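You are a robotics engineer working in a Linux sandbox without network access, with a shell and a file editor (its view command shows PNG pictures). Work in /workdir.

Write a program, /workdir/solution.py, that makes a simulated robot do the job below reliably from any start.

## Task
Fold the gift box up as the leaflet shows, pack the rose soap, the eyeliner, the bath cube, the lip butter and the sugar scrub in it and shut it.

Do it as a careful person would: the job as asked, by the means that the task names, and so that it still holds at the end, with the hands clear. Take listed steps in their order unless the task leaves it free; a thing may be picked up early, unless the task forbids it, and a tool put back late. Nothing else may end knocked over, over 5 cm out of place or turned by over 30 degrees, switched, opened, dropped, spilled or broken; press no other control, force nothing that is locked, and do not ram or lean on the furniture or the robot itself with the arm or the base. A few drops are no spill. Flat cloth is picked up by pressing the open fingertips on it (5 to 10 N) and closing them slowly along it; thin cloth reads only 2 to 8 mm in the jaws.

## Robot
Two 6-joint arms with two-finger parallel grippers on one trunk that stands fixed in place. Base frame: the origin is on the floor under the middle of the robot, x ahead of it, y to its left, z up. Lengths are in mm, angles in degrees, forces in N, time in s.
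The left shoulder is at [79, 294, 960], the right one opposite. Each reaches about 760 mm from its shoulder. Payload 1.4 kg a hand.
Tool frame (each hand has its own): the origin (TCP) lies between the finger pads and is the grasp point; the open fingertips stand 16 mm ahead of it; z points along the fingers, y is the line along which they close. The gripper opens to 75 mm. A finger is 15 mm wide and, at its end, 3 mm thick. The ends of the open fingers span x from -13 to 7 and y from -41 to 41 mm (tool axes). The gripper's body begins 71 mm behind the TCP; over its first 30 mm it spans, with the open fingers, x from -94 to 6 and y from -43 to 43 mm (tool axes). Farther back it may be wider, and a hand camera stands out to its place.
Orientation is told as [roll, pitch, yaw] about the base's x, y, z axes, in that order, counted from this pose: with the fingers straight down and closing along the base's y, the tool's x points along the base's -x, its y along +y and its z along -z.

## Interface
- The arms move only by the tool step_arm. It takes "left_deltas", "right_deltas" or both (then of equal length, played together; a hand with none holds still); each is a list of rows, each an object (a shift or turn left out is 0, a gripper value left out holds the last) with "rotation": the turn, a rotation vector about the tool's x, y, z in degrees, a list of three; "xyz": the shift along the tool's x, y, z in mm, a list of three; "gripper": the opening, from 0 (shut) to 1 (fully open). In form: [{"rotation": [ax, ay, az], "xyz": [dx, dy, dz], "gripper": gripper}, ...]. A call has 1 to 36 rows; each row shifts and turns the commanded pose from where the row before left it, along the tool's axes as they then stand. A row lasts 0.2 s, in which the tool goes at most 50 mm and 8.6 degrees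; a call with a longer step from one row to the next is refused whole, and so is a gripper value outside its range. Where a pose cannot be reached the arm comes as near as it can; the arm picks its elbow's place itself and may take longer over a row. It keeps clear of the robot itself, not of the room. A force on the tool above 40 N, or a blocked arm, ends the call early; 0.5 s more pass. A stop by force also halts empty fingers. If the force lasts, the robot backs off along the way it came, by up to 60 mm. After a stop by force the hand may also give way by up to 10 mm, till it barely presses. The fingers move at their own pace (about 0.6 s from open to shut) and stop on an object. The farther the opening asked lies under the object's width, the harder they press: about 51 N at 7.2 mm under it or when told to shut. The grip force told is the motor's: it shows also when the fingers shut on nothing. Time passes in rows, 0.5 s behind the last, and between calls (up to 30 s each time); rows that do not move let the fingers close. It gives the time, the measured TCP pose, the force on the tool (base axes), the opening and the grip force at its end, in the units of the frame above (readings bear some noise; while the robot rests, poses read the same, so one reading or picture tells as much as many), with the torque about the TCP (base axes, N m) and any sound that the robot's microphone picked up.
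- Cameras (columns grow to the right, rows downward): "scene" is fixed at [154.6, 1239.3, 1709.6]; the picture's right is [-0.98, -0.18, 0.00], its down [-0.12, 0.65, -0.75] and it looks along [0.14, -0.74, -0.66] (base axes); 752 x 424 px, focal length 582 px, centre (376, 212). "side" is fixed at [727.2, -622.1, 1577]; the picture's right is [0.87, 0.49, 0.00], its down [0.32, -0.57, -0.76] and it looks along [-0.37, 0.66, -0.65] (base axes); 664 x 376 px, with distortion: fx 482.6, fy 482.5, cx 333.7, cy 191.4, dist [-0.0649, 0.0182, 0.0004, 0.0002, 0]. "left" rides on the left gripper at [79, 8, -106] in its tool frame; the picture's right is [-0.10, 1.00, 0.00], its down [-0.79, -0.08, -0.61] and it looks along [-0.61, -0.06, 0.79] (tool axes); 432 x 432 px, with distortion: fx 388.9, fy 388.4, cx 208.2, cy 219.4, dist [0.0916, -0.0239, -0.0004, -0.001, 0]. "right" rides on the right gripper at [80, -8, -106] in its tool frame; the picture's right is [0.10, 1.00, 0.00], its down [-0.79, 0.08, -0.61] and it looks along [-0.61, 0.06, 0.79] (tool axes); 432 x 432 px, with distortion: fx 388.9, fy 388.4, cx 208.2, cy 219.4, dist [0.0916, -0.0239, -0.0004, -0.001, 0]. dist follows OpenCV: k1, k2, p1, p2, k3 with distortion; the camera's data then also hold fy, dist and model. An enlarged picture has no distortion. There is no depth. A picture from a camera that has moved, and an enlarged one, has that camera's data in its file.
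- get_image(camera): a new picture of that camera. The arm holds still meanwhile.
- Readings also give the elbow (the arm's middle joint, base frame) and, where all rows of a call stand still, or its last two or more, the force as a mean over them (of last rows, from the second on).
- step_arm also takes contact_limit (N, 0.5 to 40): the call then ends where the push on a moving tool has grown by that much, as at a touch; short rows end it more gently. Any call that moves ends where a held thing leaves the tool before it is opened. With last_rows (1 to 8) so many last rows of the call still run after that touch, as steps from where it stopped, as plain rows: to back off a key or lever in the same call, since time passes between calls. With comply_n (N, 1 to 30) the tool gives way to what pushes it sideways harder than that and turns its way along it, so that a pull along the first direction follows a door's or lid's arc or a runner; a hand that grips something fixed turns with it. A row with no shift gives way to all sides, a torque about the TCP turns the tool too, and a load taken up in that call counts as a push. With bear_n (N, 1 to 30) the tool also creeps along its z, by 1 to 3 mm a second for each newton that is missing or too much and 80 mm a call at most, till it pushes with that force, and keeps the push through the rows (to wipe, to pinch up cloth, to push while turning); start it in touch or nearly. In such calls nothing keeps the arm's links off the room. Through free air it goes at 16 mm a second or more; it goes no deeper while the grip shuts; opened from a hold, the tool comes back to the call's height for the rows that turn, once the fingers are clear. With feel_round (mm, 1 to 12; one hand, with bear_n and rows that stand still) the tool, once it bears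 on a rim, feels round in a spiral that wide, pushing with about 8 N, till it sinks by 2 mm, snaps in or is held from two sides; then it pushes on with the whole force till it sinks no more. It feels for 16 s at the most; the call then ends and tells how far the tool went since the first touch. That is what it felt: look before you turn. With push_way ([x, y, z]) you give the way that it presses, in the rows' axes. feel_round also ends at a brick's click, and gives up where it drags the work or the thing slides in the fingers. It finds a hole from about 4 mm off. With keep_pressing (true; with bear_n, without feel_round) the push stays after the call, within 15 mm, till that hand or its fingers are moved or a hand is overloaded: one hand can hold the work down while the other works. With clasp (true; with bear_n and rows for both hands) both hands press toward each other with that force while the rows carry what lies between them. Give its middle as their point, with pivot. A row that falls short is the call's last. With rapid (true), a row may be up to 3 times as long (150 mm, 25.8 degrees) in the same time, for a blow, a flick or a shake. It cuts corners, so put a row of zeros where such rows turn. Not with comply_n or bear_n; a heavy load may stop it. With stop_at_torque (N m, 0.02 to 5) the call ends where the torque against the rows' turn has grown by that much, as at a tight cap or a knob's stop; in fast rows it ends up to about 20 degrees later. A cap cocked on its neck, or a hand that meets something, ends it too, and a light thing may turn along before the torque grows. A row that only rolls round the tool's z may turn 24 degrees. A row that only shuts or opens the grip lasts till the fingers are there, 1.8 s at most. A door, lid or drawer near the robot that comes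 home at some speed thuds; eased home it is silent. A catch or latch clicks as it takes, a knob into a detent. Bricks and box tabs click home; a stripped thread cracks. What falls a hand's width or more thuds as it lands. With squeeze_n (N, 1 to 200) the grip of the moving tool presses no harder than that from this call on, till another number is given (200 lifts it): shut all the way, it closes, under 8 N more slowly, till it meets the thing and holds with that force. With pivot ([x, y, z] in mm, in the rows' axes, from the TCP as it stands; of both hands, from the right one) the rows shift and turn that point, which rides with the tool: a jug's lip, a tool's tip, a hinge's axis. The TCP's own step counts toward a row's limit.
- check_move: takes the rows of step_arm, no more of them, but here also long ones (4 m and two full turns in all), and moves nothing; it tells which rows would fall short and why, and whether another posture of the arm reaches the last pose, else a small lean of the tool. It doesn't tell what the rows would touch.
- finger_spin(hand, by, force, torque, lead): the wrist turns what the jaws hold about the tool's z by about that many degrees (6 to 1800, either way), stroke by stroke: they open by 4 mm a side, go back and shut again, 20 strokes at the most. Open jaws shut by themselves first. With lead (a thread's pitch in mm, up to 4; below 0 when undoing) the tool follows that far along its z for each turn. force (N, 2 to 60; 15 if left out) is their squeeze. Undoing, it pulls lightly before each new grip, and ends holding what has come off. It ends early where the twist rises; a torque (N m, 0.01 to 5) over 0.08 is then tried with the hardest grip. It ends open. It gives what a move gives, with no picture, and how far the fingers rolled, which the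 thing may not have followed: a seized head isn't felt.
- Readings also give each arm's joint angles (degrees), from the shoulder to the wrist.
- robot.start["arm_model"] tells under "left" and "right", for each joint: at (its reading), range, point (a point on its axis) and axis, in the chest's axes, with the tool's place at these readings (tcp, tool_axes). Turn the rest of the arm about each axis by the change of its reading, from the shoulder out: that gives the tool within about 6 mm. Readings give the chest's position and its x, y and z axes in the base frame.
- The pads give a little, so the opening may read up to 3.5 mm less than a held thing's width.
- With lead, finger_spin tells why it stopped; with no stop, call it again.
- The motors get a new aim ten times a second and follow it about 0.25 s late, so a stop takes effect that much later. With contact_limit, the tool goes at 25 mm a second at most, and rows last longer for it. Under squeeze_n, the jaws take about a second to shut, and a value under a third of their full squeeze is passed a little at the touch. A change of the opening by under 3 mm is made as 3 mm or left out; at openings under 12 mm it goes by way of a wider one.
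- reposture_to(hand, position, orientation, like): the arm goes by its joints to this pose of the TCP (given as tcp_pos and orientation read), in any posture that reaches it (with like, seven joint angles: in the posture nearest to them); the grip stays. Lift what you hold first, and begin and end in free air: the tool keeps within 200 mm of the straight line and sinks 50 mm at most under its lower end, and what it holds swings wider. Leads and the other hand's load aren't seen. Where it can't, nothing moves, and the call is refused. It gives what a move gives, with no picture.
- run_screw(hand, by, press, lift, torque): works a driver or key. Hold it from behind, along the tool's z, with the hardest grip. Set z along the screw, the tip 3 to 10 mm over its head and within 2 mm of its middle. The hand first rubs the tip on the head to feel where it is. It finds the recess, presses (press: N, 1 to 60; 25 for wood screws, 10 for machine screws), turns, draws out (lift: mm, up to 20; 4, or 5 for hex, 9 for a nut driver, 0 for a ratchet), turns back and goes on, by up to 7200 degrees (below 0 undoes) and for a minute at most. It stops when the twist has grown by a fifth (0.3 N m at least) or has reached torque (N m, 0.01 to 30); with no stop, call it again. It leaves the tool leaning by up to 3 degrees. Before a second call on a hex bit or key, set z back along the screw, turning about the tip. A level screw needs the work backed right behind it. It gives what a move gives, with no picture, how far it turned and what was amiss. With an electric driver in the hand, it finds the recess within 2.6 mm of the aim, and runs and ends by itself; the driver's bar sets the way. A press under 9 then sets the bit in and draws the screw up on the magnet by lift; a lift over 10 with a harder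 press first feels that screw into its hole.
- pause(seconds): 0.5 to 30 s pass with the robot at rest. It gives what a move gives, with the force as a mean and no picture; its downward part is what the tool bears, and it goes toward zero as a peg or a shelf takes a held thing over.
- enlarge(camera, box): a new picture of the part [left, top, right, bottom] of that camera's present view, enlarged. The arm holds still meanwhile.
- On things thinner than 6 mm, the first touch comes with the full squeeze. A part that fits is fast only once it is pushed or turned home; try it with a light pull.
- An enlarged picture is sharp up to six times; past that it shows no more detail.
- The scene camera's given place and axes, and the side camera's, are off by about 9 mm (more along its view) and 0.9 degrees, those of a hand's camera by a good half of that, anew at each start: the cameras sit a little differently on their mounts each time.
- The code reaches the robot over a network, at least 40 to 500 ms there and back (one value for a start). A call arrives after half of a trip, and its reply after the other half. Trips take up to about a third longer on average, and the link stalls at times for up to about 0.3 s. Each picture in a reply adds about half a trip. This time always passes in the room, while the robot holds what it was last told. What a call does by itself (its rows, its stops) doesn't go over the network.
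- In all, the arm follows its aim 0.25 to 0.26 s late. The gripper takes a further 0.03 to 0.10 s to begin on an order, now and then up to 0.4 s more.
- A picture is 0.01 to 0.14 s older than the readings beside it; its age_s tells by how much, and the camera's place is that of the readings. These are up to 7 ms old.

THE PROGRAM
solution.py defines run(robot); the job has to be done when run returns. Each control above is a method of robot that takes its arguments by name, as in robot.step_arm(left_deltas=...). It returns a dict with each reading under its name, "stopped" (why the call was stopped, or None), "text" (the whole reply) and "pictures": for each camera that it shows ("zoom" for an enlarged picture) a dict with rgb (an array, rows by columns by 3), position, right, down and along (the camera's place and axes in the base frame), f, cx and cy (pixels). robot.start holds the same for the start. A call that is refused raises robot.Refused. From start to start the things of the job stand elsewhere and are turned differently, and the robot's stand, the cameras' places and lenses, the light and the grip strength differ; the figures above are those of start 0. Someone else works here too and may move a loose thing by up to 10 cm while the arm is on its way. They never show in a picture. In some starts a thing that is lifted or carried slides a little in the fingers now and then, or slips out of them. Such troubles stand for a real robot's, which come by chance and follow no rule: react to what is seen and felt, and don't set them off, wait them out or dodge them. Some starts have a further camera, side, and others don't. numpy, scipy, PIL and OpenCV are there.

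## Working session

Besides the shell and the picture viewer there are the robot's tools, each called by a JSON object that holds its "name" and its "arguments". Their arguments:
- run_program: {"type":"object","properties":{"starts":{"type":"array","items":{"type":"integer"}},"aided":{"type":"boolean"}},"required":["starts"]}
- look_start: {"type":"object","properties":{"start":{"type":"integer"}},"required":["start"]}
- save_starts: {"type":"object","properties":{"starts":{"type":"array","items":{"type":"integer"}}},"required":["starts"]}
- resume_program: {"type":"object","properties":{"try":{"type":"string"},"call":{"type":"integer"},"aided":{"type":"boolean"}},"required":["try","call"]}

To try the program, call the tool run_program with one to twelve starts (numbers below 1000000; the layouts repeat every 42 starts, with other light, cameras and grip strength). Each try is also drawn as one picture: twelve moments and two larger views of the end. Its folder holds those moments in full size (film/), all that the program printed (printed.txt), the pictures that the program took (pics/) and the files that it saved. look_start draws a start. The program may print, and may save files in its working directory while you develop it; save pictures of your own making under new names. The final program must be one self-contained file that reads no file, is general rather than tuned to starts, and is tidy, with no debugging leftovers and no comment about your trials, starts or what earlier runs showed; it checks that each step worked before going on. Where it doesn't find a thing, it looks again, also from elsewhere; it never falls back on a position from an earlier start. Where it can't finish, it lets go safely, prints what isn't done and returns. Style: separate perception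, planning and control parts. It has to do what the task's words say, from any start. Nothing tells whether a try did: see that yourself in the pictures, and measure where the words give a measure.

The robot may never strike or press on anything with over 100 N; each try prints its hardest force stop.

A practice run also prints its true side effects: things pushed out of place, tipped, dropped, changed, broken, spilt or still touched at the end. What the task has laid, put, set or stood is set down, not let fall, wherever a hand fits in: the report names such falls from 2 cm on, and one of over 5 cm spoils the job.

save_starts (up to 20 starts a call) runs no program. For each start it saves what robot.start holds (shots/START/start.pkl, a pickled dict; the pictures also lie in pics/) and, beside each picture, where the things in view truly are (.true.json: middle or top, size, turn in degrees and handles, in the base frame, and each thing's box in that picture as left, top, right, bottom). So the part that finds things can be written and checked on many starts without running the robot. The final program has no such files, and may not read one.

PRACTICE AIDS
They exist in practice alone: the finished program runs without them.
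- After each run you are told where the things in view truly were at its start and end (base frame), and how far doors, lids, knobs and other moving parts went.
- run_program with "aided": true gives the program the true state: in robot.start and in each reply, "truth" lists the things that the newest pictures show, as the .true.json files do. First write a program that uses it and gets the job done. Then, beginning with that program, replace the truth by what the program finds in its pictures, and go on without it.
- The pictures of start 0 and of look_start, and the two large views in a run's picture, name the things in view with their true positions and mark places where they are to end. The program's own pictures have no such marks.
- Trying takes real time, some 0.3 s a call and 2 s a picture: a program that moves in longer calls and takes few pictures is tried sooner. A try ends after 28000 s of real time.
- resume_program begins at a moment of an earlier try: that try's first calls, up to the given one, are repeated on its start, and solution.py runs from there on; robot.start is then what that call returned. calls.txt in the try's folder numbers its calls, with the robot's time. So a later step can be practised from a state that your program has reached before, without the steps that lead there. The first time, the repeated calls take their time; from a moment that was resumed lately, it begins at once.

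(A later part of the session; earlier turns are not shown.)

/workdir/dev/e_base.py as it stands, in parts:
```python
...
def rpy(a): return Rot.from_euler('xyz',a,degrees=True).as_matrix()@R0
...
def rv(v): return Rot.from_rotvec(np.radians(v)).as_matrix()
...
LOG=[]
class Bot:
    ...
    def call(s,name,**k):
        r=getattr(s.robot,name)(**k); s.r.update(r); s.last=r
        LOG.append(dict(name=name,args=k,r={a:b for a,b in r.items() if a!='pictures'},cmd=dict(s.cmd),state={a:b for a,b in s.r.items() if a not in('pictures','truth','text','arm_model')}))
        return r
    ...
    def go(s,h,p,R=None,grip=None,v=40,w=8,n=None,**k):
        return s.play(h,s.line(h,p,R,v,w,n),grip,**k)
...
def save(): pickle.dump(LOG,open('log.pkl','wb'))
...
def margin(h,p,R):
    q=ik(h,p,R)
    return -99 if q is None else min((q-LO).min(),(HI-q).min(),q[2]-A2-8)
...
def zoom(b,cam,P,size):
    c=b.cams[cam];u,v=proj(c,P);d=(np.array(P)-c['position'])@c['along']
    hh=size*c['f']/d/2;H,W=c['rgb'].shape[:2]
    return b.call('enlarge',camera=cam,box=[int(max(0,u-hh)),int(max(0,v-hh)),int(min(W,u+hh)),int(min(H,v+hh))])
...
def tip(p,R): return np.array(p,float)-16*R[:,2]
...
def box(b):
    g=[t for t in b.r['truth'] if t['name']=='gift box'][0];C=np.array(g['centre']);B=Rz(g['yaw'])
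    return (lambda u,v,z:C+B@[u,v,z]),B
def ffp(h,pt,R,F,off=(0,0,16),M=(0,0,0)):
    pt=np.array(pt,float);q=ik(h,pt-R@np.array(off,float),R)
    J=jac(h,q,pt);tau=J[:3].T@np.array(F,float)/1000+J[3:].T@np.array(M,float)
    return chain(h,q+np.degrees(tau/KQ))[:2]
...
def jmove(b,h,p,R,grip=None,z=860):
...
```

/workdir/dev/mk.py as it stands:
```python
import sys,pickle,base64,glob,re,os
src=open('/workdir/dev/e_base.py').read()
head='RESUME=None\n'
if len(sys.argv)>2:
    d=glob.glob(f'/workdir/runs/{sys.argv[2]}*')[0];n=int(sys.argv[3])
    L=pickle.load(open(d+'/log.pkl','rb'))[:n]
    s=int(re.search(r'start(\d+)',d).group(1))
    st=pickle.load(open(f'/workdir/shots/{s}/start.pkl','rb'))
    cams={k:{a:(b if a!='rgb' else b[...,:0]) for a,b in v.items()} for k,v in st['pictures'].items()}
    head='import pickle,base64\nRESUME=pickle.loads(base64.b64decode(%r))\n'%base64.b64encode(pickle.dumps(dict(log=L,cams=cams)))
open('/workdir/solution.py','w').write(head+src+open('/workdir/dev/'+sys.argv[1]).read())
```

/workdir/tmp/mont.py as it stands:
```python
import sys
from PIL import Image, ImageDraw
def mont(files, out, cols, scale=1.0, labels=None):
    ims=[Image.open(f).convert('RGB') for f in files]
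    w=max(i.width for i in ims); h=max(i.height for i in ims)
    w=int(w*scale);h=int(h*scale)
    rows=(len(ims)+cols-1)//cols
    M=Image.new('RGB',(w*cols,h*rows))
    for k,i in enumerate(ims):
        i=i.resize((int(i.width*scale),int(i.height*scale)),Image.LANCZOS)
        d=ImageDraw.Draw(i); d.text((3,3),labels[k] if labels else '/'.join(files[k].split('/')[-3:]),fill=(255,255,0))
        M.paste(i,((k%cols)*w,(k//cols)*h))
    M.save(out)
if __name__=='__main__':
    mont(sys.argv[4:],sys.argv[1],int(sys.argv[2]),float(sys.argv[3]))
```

```bash
cd /workdir && head -12 runs/021_start18/printed.txt | cut -c1-220; python - <<'EOF'
import pickle,numpy as np
L=pickle.load(open('/workdir/runs/021_start18/log.pkl','rb'))
for i,e in enumerate(L[37:],38):
    r=e['r'];g=[t for t in r['truth'] if t['name']=='gift box'][0]
    print(i,r['time'],r['left_tcp_pos'],r['left_orientation'],r['left_wrist_force'],r['left_moment'],r['left_width'],r['left_grip_force'],g['centre'][:2])
EOF
```

```text
dragged l t84 [372.8 161.5 801.3] F [ 0.3  1.  -0.9] w75 ([373.0, 144.0, 742.0], 4.0, 0) lbe=1 ls=1 rs=82
ls pry 22 -30 -1
press l t90 [258.1 135.3 740.7] F [ 1.5 -2.  10.4] w75 ([372.0, 146.0, 741.0], 4.0, 0) lbe=1 ls=1 rs=82
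squeeze l t92 [258.2 137.8 740.9] F [ 0.8 -0.6  8.5] w49 ([367.0, 147.0, 741.0], 4.0, 0) lbe=1 rs=82
42 l t94 [270.4 139.  758.7] F [-1.3 -2.9 21.2] w47 ([367.0, 147.0, 742.0], 4.0, 0) lbe=1 rs=82
rest l t97 [269.1 131.8 809.3] F [-0.6  0.5 -1.9] w59 ([366.0, 145.0, 742.0], 4.0, 0) lbe=1 rs=82
ls pinch 9 -30 -1
over l t100 [248.7 128.8 751.3] F [-0.1  1.   1.7] w56 ([366.0, 145.0, 742.0], 4.0, 0) lbe=1 rs=82
closed l t101 [248.5 128.8 750.6] F [-1.7  1.  -0.7] w0 ([366.0, 145.0, 742.0], 4.0, 0) lbe=1 rs=82
30 l t104 [261.7 138.9 744.8] F [-2.8  0.3  3.1] w0 ([366.0, 145.0, 741.0], 4.0, 0) lbe=1 rs=82
52 l t105 [260.2 136.5 745.8] F [1.  1.9 9.2] w0 ([366.0, 145.0, 741.0], 4.0, 0) lbe=1 rs=68
rest l t109 [251.6 130.1 827.3] F [ 1.4  0.  -1.9] w30 ([366.0, 145.0, 742.0], 4.0, 0) lbe=1 rs=68
38 76.0 [321.9, 160.5, 768.0] [0.1, 0.2, -20.0] [-2.4, 0.2, 0.4] [-0.01, 0.03, -0.02] 74.9 0.0 [333.0, 142.0]
39 77.3 [321.2, 160.5, 758.8] [0.2, 0.5, -20.0] [-0.3, -1.1, 9.7] [0.26, -0.12, -0.06] 74.9 0.0 [333.0, 142.0]
40 78.3 [321.7, 161.5, 758.8] [0.4, -0.1, -19.9] [1.9, -2.1, 12.4] [0.43, -0.1, -0.06] 74.9 0.0 [333.0, 142.0]
41 79.2 [324.1, 162.3, 758.9] [0.6, -0.4, -19.7] [-1.9, -3.4, 8.2] [0.29, 0.03, 0.13] 74.9 0.1 [334.0, 143.0]
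42 80.8 [367.4, 163.3, 758.4] [0.9, 1.5, -19.5] [-6.7, 0.8, 9.3] [0.1, -0.04, 0.09] 74.9 0.0 [372.0, 144.0]
43 81.6 [367.4, 162.8, 758.7] [0.6, 1.7, -19.6] [0.3, -2.1, 9.5] [0.4, -0.09, 0.08] 74.9 0.0 [373.0, 144.0]
44 82.7 [370.9, 160.4, 763.1] [0.2, 0.5, -19.8] [1.1, -0.3, -2.1] [0.02, 0.05, 0.0] 74.9 0.0 [373.0, 144.0]
45 83.7 [372.8, 161.4, 817.3] [0.2, 0.0, -20.0] [0.3, 1.0, -0.9] [0.01, -0.06, -0.01] 74.9 0.1 [373.0, 144.0]
46 87.5 [261.9, 138.5, 768.7] [3.7, -30.0, -87.8] [0.1, 0.2, 1.9] [0.08, 0.0, 0.05] 74.9 0.0 [373.0, 144.0]
47 88.8 [262.2, 138.5, 755.8] [3.6, -29.9, -87.7] [-2.1, 2.7, 9.2] [0.04, -0.09, -0.06] 74.9 0.0 [373.0, 144.0]
48 90.0 [257.0, 143.0, 754.7] [2.2, -28.8, -86.7] [1.5, -2.0, 10.4] [-0.04, -0.43, -0.1] 74.9 0.1 [372.0, 146.0]
49 91.6 [257.0, 145.3, 755.0] [2.4, -28.4, -86.2] [0.8, -0.6, 8.5] [-0.01, -0.38, -0.07] 49.3 3.6 [367.0, 147.0]
50 93.9 [279.2, 147.0, 769.4] [-44.8, -19.7, -66.7] [-1.3, -2.9, 21.2] [-0.06, -0.25, -0.05] 47.2 0.0 [367.0, 147.0]
51 95.0 [276.9, 139.8, 774.0] [-46.9, -20.9, -64.6] [-2.8, -0.2, 2.6] [0.07, 0.05, -0.02] 48.6 0.0 [365.0, 145.0]
52 96.0 [278.0, 138.2, 781.6] [-46.8, -21.7, -64.4] [1.1, 0.4, -1.1] [-0.01, 0.07, 0.02] 59.4 0.0 [366.0, 145.0]
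53 96.8 [277.8, 140.5, 819.5] [-46.3, -22.1, -64.7] [-0.6, 0.5, -1.9] [0.0, -0.04, -0.01] 59.4 0.0 [366.0, 145.0]
54 100.1 [244.7, 136.5, 764.7] [16.9, -28.9, -94.6] [-0.1, 1.0, 1.7] [0.05, 0.08, -0.01] 56.5 0.1 [366.0, 145.0]
55 101.3 [244.5, 136.5, 764.0] [16.9, -28.8, -94.6] [-1.7, 1.0, -0.7] [0.02, -0.02, -0.02] 0.0 38.1 [366.0, 145.0]
56 103.6 [267.7, 146.7, 757.4] [-30.6, -24.0, -72.1] [-2.8, 0.3, 3.1] [0.03, -0.01, -0.01] 0.0 37.9 [366.0, 145.0]
57 105.0 [270.7, 144.7, 754.7] [-54.5, -16.9, -63.6] [1.0, 1.9, 9.2] [-0.04, -0.04, -0.02] 0.0 38.2 [366.0, 145.0]
58 107.6 [250.8, 138.7, 771.5] [-6.0, -29.9, -83.0] [2.4, 0.6, -1.7] [-0.02, 0.02, -0.04] 15.1 0.0 [366.0, 145.0]
59 108.7 [252.3, 138.2, 841.1] [-6.1, -29.8, -83.1] [1.4, 0.0, -1.9] [-0.03, -0.04, -0.02] 29.9 0.0 [366.0, 145.0]
60 114.7 [451.5, 389.2, 764.8] [3.0, 0.1, 93.8] [-2.2, -0.8, 0.4] [-0.05, 0.02, 0.0] 67.0 0.1 [366.0, 145.0]
61 116.0 [450.5, 389.3, 755.5] [3.0, 0.1, 93.9] [-1.6, 0.7, 8.0] [0.01, 0.22, 0.0] 67.0 0.0 [366.0, 145.0]
62 117.2 [450.0, 389.6, 753.4] [3.4, -0.4, 93.8] [1.7, 0.0, 23.0] [-0.23, 0.73, 0.0] 67.0 0.1 [366.0, 145.0]
63 118.8 [444.4, 389.0, 753.5] [4.4, -0.5, 93.7] [0.8, 0.5, 24.0] [-0.19, 0.48, -0.09] 43.9 20.3 [365.0, 145.0]
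64 121.0 [423.7, 390.4, 757.5] [-38.5, -1.8, 95.1] [4.3, -3.4, 10.6] [-0.04, -0.02, 0.02] 38.9 0.0 [365.0, 146.0]
65 122.1 [434.3, 387.4, 769.2] [-41.7, 0.0, 93.9] [-0.7, -0.1, -1.5] [0.08, -0.01, 0.05] 40.0 0.0 [364.0, 146.0]
66 123.2 [434.3, 387.4, 777.2] [-41.9, -0.1, 93.9] [1.2, 0.7, -1.5] [0.02, -0.03, 0.02] 53.6 0.0 [364.0, 146.0]
67 124.0 [433.1, 386.0, 818.9] [-41.7, -0.1, 93.9] [0.7, 0.3, -1.9] [0.03, -0.04, -0.05] 53.6 0.0 [364.0, 146.0]
68 129.5 [448.6, 395.9, 857.9] [-17.5, -27.0, -72.6] [-0.2, 0.8, 0.9] [0.03, -0.01, 0.0] 56.9 0.2 [364.0, 146.0]
69 130.5 [447.9, 395.5, 856.9] [-17.5, -27.2, -72.6] [2.4, 1.2, -0.3] [0.03, 0.0, -0.02] 0.0 38.6 [364.0, 146.0]
```

View /workdir/runs/021_start18/film.png

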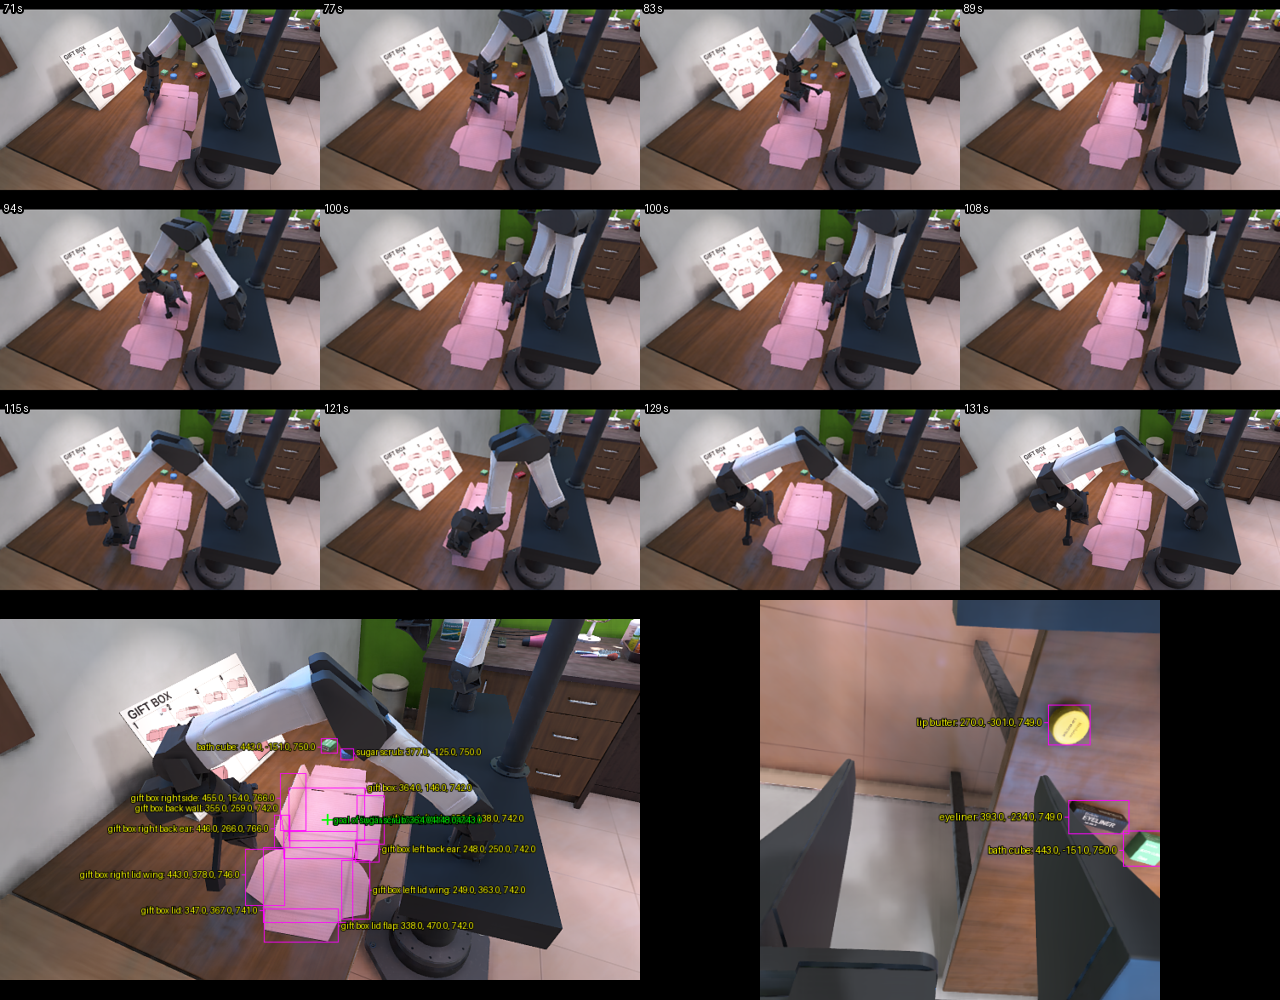

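```bash
cd /workdir
ls runs/018_start18/pics runs/015_start38/pics | tr '\n' ' '; python tmp/mont.py tmp/m.png 3 1 runs/018_start18/pics/*_zoom.png runs/015_start38/pics/*_zoom.png runs/005_start9/pics/003_left.png runs/005_start9/pics/005_left.png runs/006_start2/pics/003_zoom.png
```

```text
runs/015_start38/pics: 017_zoom.json 017_zoom.png 030_zoom.json 030_zoom.png  runs/018_start18/pics: 029_zoom.json 029_zoom.png 042_zoom.json 042_zoom.png Traceback (most recent call last):
  File "/workdir/tmp/mont.py", line 15, in <module>
    mont(sys.argv[4:],sys.argv[1],int(sys.argv[2]),float(sys.argv[3]))
    ~~~~^^^^^^^^^^^^^^^^^^^^^^^^^^^^^^^^^^^^^^^^^^^^^^^^^^^^^^^^^^^^^^
  File "/workdir/tmp/mont.py", line 4, in mont
    ims=[Image.open(f).convert('RGB') for f in files]
         ~~~~~~~~~~^^^
    fp = builtins.open(filename, "rb")
FileNotFoundError: [Errno 2] No such file or directory: 'runs/006_start2/pics/003_zoom.png'
```

View /workdir/tmp/m.png

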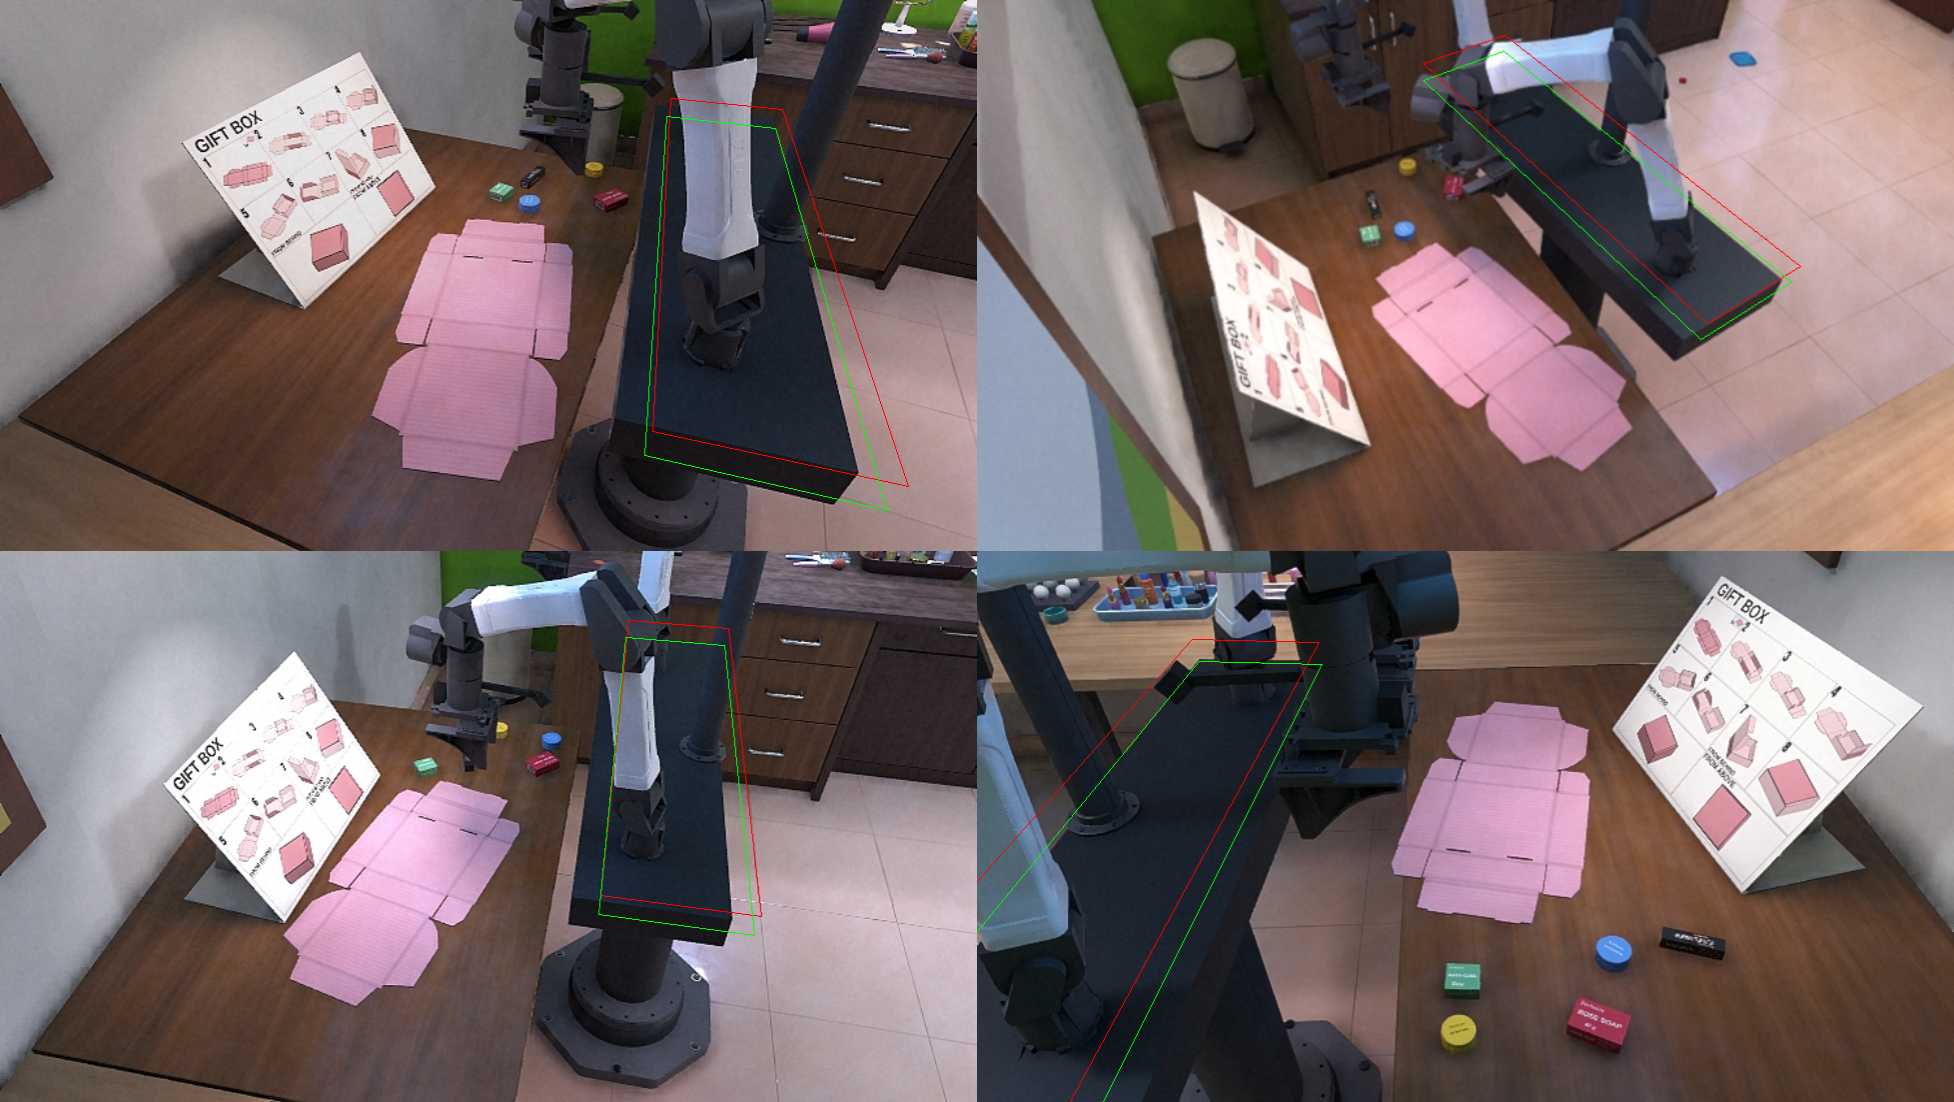

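```bash
cd /workdir && cat > dev/e9.py <<'EOF'
def run(robot):
    b=Bot(robot);rng=np.random.default_rng(int(abs(b.r['left_tcp_pos'][0])));S=[]
    def snap(h,tag):
        r=b.call('get_image',camera=h);S.append(dict(h=h,tag=tag,pic=r['pictures'][h],st=dict(LOG[-1]['state']),cmd=b.cmd[h],truth=r.get('truth')))
    def park(h):
        sg=1 if h=='left' else -1
        jmove(b,h,np.array([130,600.*sg,1000]),rpy([0,0,60*sg]),z=950)
    try:
        W,B=box(b);park('right');park('left')
        for cam in ('scene','side'):
            if cam in b.cams:
                r=zoom(b,cam,W(0,75,0),640);S.append(dict(h=cam,tag='zoom',pic=r['pictures']['zoom'],truth=r['truth']))
        for h,N in (('right',9),('left',16)):
            k=0
            while k<N:
                R=rv([*rng.uniform(-35,35,2),0])@rpy([0,0,rng.uniform(-150,150)])
                look=R@[-.61,0,.79]
                T=W(rng.choice([-80,80]),rng.choice([-130,110,250] if h=='left' else [-130]),0)
                if look[2]>-.6: continue
                c=T-look*rng.uniform(190,300);p=c-R@[79,0,-106]
                if margin(h,p,R)<10 or p[2]<815 or p[0]<270 or (p-200*R[:,2])[0]<240 or max(p[0],c[0])>530 or c[0]<200 or margin(h,[p[0],p[1],max(p[2],860)],R)<5: continue
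                jmove(b,h,p,R,grip=rng.choice([0,1]).item());snap(h,'free');k+=1
            if h=='right': park(h)
        h='left'
        for yaw,th,ax in ((-90,0,(0,1,0)),(-90,-35,(0,1,0)),(0,35,(1,0,0))):
            P=W(55,-105,0)*[1,1,0]+[0,0,743];R=rv(np.array(ax)*th)@rpy([0,0,yaw])
            jmove(b,h,tip(P+[0,0,12],R),R,grip=0);snap(h,'above')
            b.go(h,tip(P-[0,0,3],R),n=3);snap(h,'touch')
            for F in ([0,0,-12],[0,0,-25],[6,0,-25],[-6,0,-25],[0,6,-25],[0,-6,-25]):
                b.go(h,*ffp(h,P,R,F),n=3);snap(h,'load');S[-1]['F']=F
            b.go(h,tip(P,R),R,n=3);b.go(h,tip(P+[0,0,12],R),R,n=2);snap(h,'above')
    finally:
        pickle.dump(S,open('snaps.pkl','wb'));save()
EOF
python dev/mk.py e9.py
```

```text
(no output)
```

{"name": "run_program", "arguments": {"starts": [18,9,28], "aided": true}}

```text
start 18: the program crashed; ended at 142 s after 93 calls; force stops 0; side effects: none; picture: runs/022_start18/film.png
truly, at the start (base frame, mm): gift box middle [385.0, 137.0, 741.0], turned 7.0 degrees; rose soap middle [220.0, -183.0, 750.0], turned 49.0 degrees; gift box inside top [385.0, 138.0, 743.0], turned 7.0 degrees; eyeliner middle [393.0, -234.0, 749.0], turned 74.0 degrees; bath cube middle [443.0, -151.0, 750.0], turned 73.0 degrees; lip butter middle [270.0, -301.0, 749.0], turned -22.0 degrees; sugar scrub middle [377.0, -125.0, 750.0], turned -86.0 degrees; gift box left front ear middle [292.0, 11.0, 741.0], turned to -0.0 degrees (shut 90.0, open 0.0); gift box left side middle [278.0, 123.0, 741.0], turned to -0.0 degrees (shut 90.0, open 0.0); gift box front wall middle [399.0, 24.0, 741.0], turned to -0.0 degrees (shut 90.0, open 0.0); gift box wall top middle [403.0, -5.0, 741.0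], turned to -0.0 degrees (shut 90.0, open 0.0); gift box inner wall middle [407.0, -35.0, 741.0], turned to -0.0 degrees (shut 90.0, open 0.0); gift box left back ear middle [264.0, 235.0, 741.0], turned to 0.0 degrees (shut 90.0, open 0.0); gift box right front ear middle [506.0, 39.0, 741.0], turned to -0.0 degrees (shut 90.0, open 0.0); gift box back wall middle [371.0, 249.0, 741.0], turned to -0.0 degrees (shut 90.0, open 0.0); gift box right side middle [492.0, 150.0, 741.0], turned to -0.0 degrees (shut 90.0, open 0.0)
truly, at the end (base frame, mm): gift box middle [388.0, 137.0, 742.0], turned 8.0 degrees; rose soap middle [220.0, -183.0, 750.0], turned 49.0 degrees; gift box inside top [388.0, 139.0, 743.0], turned 8.0 degrees; eyeliner middle [393.0, -234.0, 749.0], turned 74.0 degrees; bath cube middle [443.0, -151.0, 750.0], turned 73.0 degrees; lip butter middle [270.0, -301.0, 749.0], turned -22.0 degrees; sugar scrub middle [377.0, -125.0, 750.0], turned -86.0 degrees; gift box front wall middle [403.0, 25.0, 741.0], turned to 0.0 degrees (shut 90.0, open 0.0); gift box wall top middle [407.0, -5.0, 742.0], turned to 0.0 degrees (shut 90.0, open 0.0); gift box right front ear middle [510.0, 40.0, 742.0], turned to 0.0 degrees (shut 90.0, open 0.0); gift box inner wall middle [411.0, -34.0, 742.0], turned to 0.0 degrees (shut 90.0, open 0.0); gift box right side middle [495.0, 152.0, 742.0], turned to 0.0 degrees (shut 90.0, open 0.0); gift box left front ear middle [296.0, 11.0, 742.0], turned to 0.0 degrees (shut 90.0, open 0.0); gift box left side middle [281.0, 122.0, 742.0], turned to 0.0 degrees (shut 90.0, open 0.0); gift box back wall middle [372.0, 249.0, 742.0], turned to -0.0 degrees (shut 90.0, open 0.0); gift box right back ear middle [480.0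, 263.0, 742.0], turned to -0.0 degrees (shut 90.0, open 0.0)
truly, parts that move: gift box left front ear turns from 90 (shut) to 0 (open) degrees: -0 at the start, -0 to -0 on the way, 0 at the end; gift box left side turns from 90 (shut) to 0 (open) degrees: -0 at the start, -0 to -0 on the way, 0 at the end; gift box front wall turns from 90 (shut) to 0 (open) degrees: -0 at the start, -0 to -0 on the way, 0 at the end; gift box wall top turns from 90 (shut) to 0 (open) degrees: -0 at the start, -0 to -0 on the way, 0 at the end; gift box inner wall turns from 90 (shut) to 0 (open) degrees: -0 at the start, -0 to -0 on the way, 0 at the end; gift box left back ear turns from 90 (shut) to 0 (open) degrees: 0 at the start, 0 to 0 on the way, 0 at the end; gift box right front ear turns from 90 (shut) to 0 (open) degrees: -0 at the start, -0 to -0 on the way, 0 at the end; gift box back wall turns from 90 (shut) to 0 (open) degrees: -0 at the start, -0 to -0 on the way, -0 at the end
Traceback (most recent call last):
  File "solution.py", line 217, in run
    jmove(b,h,tip(P+[0,0,12],R),R,grip=0);snap(h,'above')
    ~~~~~^^^^^^^^^^^^^^^^^^^^^^^^^^^^^^^^
  File "solution.py", line 142, in jmove
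    L=[chain(h,qa+(qb-qa)*i/n)[:2] for i in range(n+1)]
                   ~~^~~
TypeError: unsupported operand type(s) for -: 'NoneType' and 'float'

start 9: the program crashed; ended at 86 s after 55 calls; force stops 0; side effects: none; picture: runs/022_start9/film.png
truly, at the start (base frame, mm): gift box middle [464.0, 82.0, 741.0], turned 0.0 degrees; rose soap middle [637.0, -216.0, 750.0], turned -101.0 degrees; gift box inside top [464.0, 84.0, 743.0], turned 0.0 degrees; eyeliner middle [442.0, -173.0, 749.0], turned -11.0 degrees; bath cube middle [556.0, -219.0, 750.0], turned 115.0 degrees; lip butter middle [333.0, -242.0, 749.0], turned 39.0 degrees; sugar scrub middle [480.0, -273.0, 750.0], turned 32.0 degrees; gift box left side middle [355.0, 82.0, 741.0], turned to -0.0 degrees (shut 90.0, open 0.0); gift box left front ear middle [355.0, -30.0, 741.0], turned to -0.0 degrees (shut 90.0, open 0.0); gift box left back ear middle [356.0, 195.0, 741.0], turned to 0.0 degrees (shut 90.0, open 0.0); gift box front wall middle [463.0, -31.0, 741.0], turned to -0.0 degrees (shut 90.0, open 0.0); gift box wall top middle [463.0, -61.0, 741.0], turned to -0.0 degrees (shut 90.0, open 0.0); gift box inner wall middle [463.0, -91.0, 741.0], turned to -0.0 degrees (shut 90.0, open 0.0); gift box back wall middle [464.0, 195.0, 741.0], turned to -0.0 degrees (shut 90.0, open 0.0); gift box left lid wing middle [367.0, 307.0, 741.0], turned to 0.0 degrees (shut 90.0, open 0.0); gift box right side middle [572.0, 82.0, 741.0], turned to -0.0 degrees (shut 90.0, open 0.0)
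truly, at the end (base frame, mm): gift box middle [464.0, 82.0, 741.0], turned 0.0 degrees; rose soap middle [637.0, -216.0, 750.0], turned -101.0 degrees; gift box inside top [464.0, 84.0, 743.0], turned 0.0 degrees; eyeliner middle [442.0, -173.0, 749.0], turned -11.0 degrees; bath cube middle [556.0, -219.0, 750.0], turned 115.0 degrees; lip butter middle [333.0, -242.0, 749.0], turned 39.0 degrees; sugar scrub middle [480.0, -273.0, 750.0], turned 32.0 degrees; gift box lid middle [464.0, 303.0, 741.0], turned to 0.0 degrees (shut 90.0, open 0.0); gift box left lid wing middle [367.0, 307.0, 741.0], turned to 0.0 degrees (shut 90.0, open 0.0); gift box back wall middle [464.0, 195.0, 741.0], turned to -0.0 degrees (shut 90.0, open 0.0); gift box right lid wing middle [562.0, 306.0, 741.0], turned to 0.0 degrees (shut 90.0, open 0.0); gift box lid flap middle [465.0, 407.0, 741.0], turned to 0.0 degrees (shut 90.0, open 0.0); gift box left front ear middle [355.0, -30.0, 741.0], turned to -0.0 degrees (shut 90.0, open 0.0); gift box left side middle [355.0, 82.0, 741.0], turned to -0.0 degrees (shut 90.0, open 0.0); gift box left back ear middle [356.0, 195.0, 741.0], turned to 0.0 degrees (shut 90.0, open 0.0); gift box right back ear middle [572.0, 194.0, 741.0], turned to 0.0 degrees (shut 90.0, open 0.0)
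truly, parts that move: gift box left side turns from 90 (shut) to 0 (open) degrees: -0 at the start, -0 to -0 on the way, -0 at the end; gift box left front ear turns from 90 (shut) to 0 (open) degrees: -0 at the start, -0 to -0 on the way, -0 at the end; gift box left back ear turns from 90 (shut) to 0 (open) degrees: 0 at the start, 0 to 0 on the way, 0 at the end; gift box front wall turns from 90 (shut) to 0 (open) degrees: -0 at the start, -0 to -0 on the way, -0 at the end; gift box wall top turns from 90 (shut) to 0 (open) degrees: -0 at the start, -0 to -0 on the way, -0 at the end; gift box inner wall turns from 90 (shut) to 0 (open) degrees: -0 at the start, -0 to -0 on the way, -0 at the end; gift box back wall turns from 90 (shut) to 0 (open) degrees: -0 at the start, -0 to -0 on the way, -0 at the end; gift box left lid wing turns from 90 (shut) to 0 (open) degrees: 0 at the start, 0 to 0 on the way, 0 at the end
STOP None ['right hand out of reach, approached as far as the arm can: row 3 (row 3: joint 4 at its end (1 is at the shoulder); short by 31.0 mm and 0.0 degrees)']
STOP None ['left hand out of reach, approached as far as the arm can: row 14 (row 14: the arm would meet the other arm; short by 24.0 mm and 0.0 degrees)']
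STOP None ['left hand out of reach, approached as far as the arm can: row 8 (row 8: the arm would meet the other arm; short by 5.0 mm and 1.0 degrees)']
STOP None ['left hand out of reach, approached as far as the arm can: row 10 (row 10: the arm would meet the other arm; short by 22.0 mm and 3.0 degrees)']
STOP None ['left hand out of reach, approached as far as the arm can: row 5 (row 5: the arm would meet the other arm; short by 21.0 mm and 5.0 degrees)']
STOP None ['left hand out of reach, approached as far as the arm can: row 1 (row 1: the arm would meet the other arm; short by 33.0 mm and 4.0 degrees)']
STOP None ['left hand out of reach, approached as far as the arm can: row 2 (row 2: the arm would meet the other arm; short by 12.0 mm and 2.0 degrees)']
Traceback (most recent call last):
  File "solution.py", line 217, in run
    jmove(b,h,tip(P+[0,0,12],R),R,grip=0);snap(h,'above')
    ~~~~~^^^^^^^^^^^^^^^^^^^^^^^^^^^^^^^^
  File "solution.py", line 142, in jmove
    L=[chain(h,qa+(qb-qa)*i/n)[:2] for i in range(n+1)]
                   ~~^~~
TypeError: unsupported operand type(s) for -: 'NoneType' and 'float'

start 28: the program crashed; ended at 143 s after 93 calls; force stops 0; side effects: none; picture: runs/022_start28/film.png
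truly, at the start (base frame, mm): gift box middle [392.0, 109.0, 741.0], turned -7.0 degrees; rose soap middle [429.0, -223.0, 750.0], turned -128.0 degrees; gift box inside top [392.0, 110.0, 743.0], turned -7.0 degrees; eyeliner middle [626.0, -139.0, 749.0], turned -136.0 degrees; bath cube middle [538.0, -172.0, 750.0], turned 163.0 degrees; lip butter middle [353.0, -156.0, 749.0], turned 66.0 degrees; sugar scrub middle [634.0, -308.0, 750.0], turned 85.0 degrees; gift box left side middle [285.0, 121.0, 741.0], turned to -0.0 degrees (shut 90.0, open 0.0); gift box left front ear middle [272.0, 9.0, 741.0], turned to -0.0 degrees (shut 90.0, open 0.0); gift box front wall middle [379.0, -4.0, 741.0], turned to -0.0 degrees (shut 90.0, open 0.0); gift box left back ear middle [298.0, 233.0, 741.0], turned to 0.0 degrees (shut 90.0, open 0.0); gift box back wall middle [405.0, 221.0, 741.0], turned to -0.0 degrees (shut 90.0, open 0.0); gift box wall top middle [376.0, -34.0, 741.0], turned to -0.0 degrees (shut 90.0, open 0.0); gift box inner wall middle [372.0, -63.0, 741.0], turned to -0.0 degrees (shut 90.0, open 0.0); gift box right side middle [500.0, 96.0, 741.0], turned to -0.0 degrees (shut 90.0, open 0.0); gift box right front ear middle [487.0, -16.0, 741.0], turned to -0.0 degrees (shut 90.0, open 0.0)
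truly, at the end (base frame, mm): gift box middle [397.0, 109.0, 742.0], turned -6.0 degrees; rose soap middle [429.0, -223.0, 750.0], turned -128.0 degrees; gift box inside top [397.0, 110.0, 743.0], turned -6.0 degrees; eyeliner middle [626.0, -139.0, 749.0], turned -136.0 degrees; bath cube middle [538.0, -172.0, 750.0], turned 163.0 degrees; lip butter middle [353.0, -156.0, 749.0], turned 66.0 degrees; sugar scrub middle [634.0, -308.0, 750.0], turned 85.0 degrees; gift box front wall middle [385.0, -4.0, 741.0], turned to 0.0 degrees (shut 90.0, open 0.0); gift box wall top middle [382.0, -34.0, 742.0], turned to 0.0 degrees (shut 90.0, open 0.0); gift box right front ear middle [493.0, -14.0, 742.0], turned to 0.0 degrees (shut 90.0, open 0.0); gift box inner wall middle [379.0, -63.0, 742.0], turned to 0.0 degrees (shut 90.0, open 0.0); gift box right side middle [504.0, 98.0, 742.0], turned to 0.0 degrees (shut 90.0, open 0.0); gift box left front ear middle [278.0, 7.0, 742.0], turned to 0.0 degrees (shut 90.0, open 0.0); gift box left side middle [289.0, 119.0, 742.0], turned to -0.0 degrees (shut 90.0, open 0.0); gift box back wall middle [408.0, 221.0, 742.0], turned to -0.0 degrees (shut 90.0, open 0.0); gift box right back ear middle [515.0, 210.0, 742.0], turned to -0.0 degrees (shut 90.0, open 0.0)
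truly, parts that move: gift box left side turns from 90 (shut) to 0 (open) degrees: -0 at the start, -0 to -0 on the way, -0 at the end; gift box left front ear turns from 90 (shut) to 0 (open) degrees: -0 at the start, -0 to -0 on the way, 0 at the end; gift box front wall turns from 90 (shut) to 0 (open) degrees: -0 at the start, -0 to -0 on the way, 0 at the end; gift box left back ear turns from 90 (shut) to 0 (open) degrees: 0 at the start, 0 to 0 on the way, 0 at the end; gift box back wall turns from 90 (shut) to 0 (open) degrees: -0 at the start, -0.1 to -0 on the way, -0 at the end; gift box wall top turns from 90 (shut) to 0 (open) degrees: -0 at the start, -0 to -0 on the way, 0 at the end; gift box inner wall turns from 90 (shut) to 0 (open) degrees: -0 at the start, -0 to -0 on the way, 0 at the end; gift box right side turns from 90 (shut) to 0 (open) degrees: -0 at the start, -0 to -0 on the way, 0 at the end
Traceback (most recent call last):
  File "solution.py", line 217, in run
    jmove(b,h,tip(P+[0,0,12],R),R,grip=0);snap(h,'above')
    ~~~~~^^^^^^^^^^^^^^^^^^^^^^^^^^^^^^^^
  File "solution.py", line 142, in jmove
    L=[chain(h,qa+(qb-qa)*i/n)[:2] for i in range(n+1)]
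                   ~~^~~
TypeError: unsupported operand type(s) for -: 'NoneType' and 'float'
```

```bash
ls /workdir/runs | tail -4
```

```text
021_start18
022_start18
022_start28
022_start9
```

```bash
cd /workdir
python - <<'EOF'
import pickle,numpy as np,cv2,glob
from PIL import Image
S=pickle.load(open('runs/022_start18/snaps.pkl','rb'))
print(len(S),[ (s['h'][0],s['tag'][0]) for s in S]);print({k:(v if k!='rgb' else v.shape) for k,v in S[0]['pic'].items()});print({k:(v if k!='rgb' else v.shape) for k,v in S[3]['pic'].items()})
ims=[S[i]['pic']['rgb'] for i in (0,1,2,4,12,14,16,28)]+[np.array(Image.open(f).convert('RGB')) for f in sorted(glob.glob('runs/018_start18/pics/*zoom.png')+glob.glob('runs/015_start38/pics/*zoom.png'))]
ims=[cv2.resize(i,(480,480)) for i in ims]
Image.fromarray(np.vstack([np.hstack(ims[i:i+4]) for i in (0,4,8)])).save('tmp/m.png')
EOF
```

```text
45 [('s', 'z'), ('s', 'z'), ('r', 'f'), ('r', 'f'), ('r', 'f'), ('r', 'f'), ('r', 'f'), ('r', 'f'), ('r', 'f'), ('r', 'f'), ('r', 'f'), ('l', 'f'), ('l', 'f'), ('l', 'f'), ('l', 'f'), ('l', 'f'), ('l', 'f'), ('l', 'f'), ('l', 'f'), ('l', 'f'), ('l', 'f'), ('l', 'f'), ('l', 'f'), ('l', 'f'), ('l', 'f'), ('l', 'f'), ('l', 'f'), ('l', 'a'), ('l', 't'), ('l', 'l'), ('l', 'l'), ('l', 'l'), ('l', 'l'), ('l', 'l'), ('l', 'l'), ('l', 'a'), ('l', 'a'), ('l', 't'), ('l', 'l'), ('l', 'l'), ('l', 'l'), ('l', 'l'), ('l', 'l'), ('l', 'l'), ('l', 'a')]
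{'position': array([ 199.8,  821.2, 1370.1]), 'right': array([-0.9648, -0.2631,  0.    ]), 'down': array([-0.1659,  0.6082, -0.7763]), 'along': array([ 0.2043, -0.7489, -0.6304]), 'f': 589.6, 'cx': 382.8, 'cy': 154.1, 'age_s': 0.097, 'rgb': (424, 752, 3)}
{'position': array([433.6, -85.3, 990.3]), 'right': array([-0.8564, -0.421 , -0.2988]), 'down': array([-0.4954,  0.8329,  0.2465]), 'along': array([ 0.1451,  0.3591, -0.9219]), 'f': 388.9, 'cx': 208.2, 'cy': 219.4, 'fy': 388.4, 'dist': array([ 0.0916, -0.0239, -0.0004, -0.001 ,  0.    ]), 'model': 'radial', 'age_s': 0.017, 'rgb': (432, 432, 3)}
```

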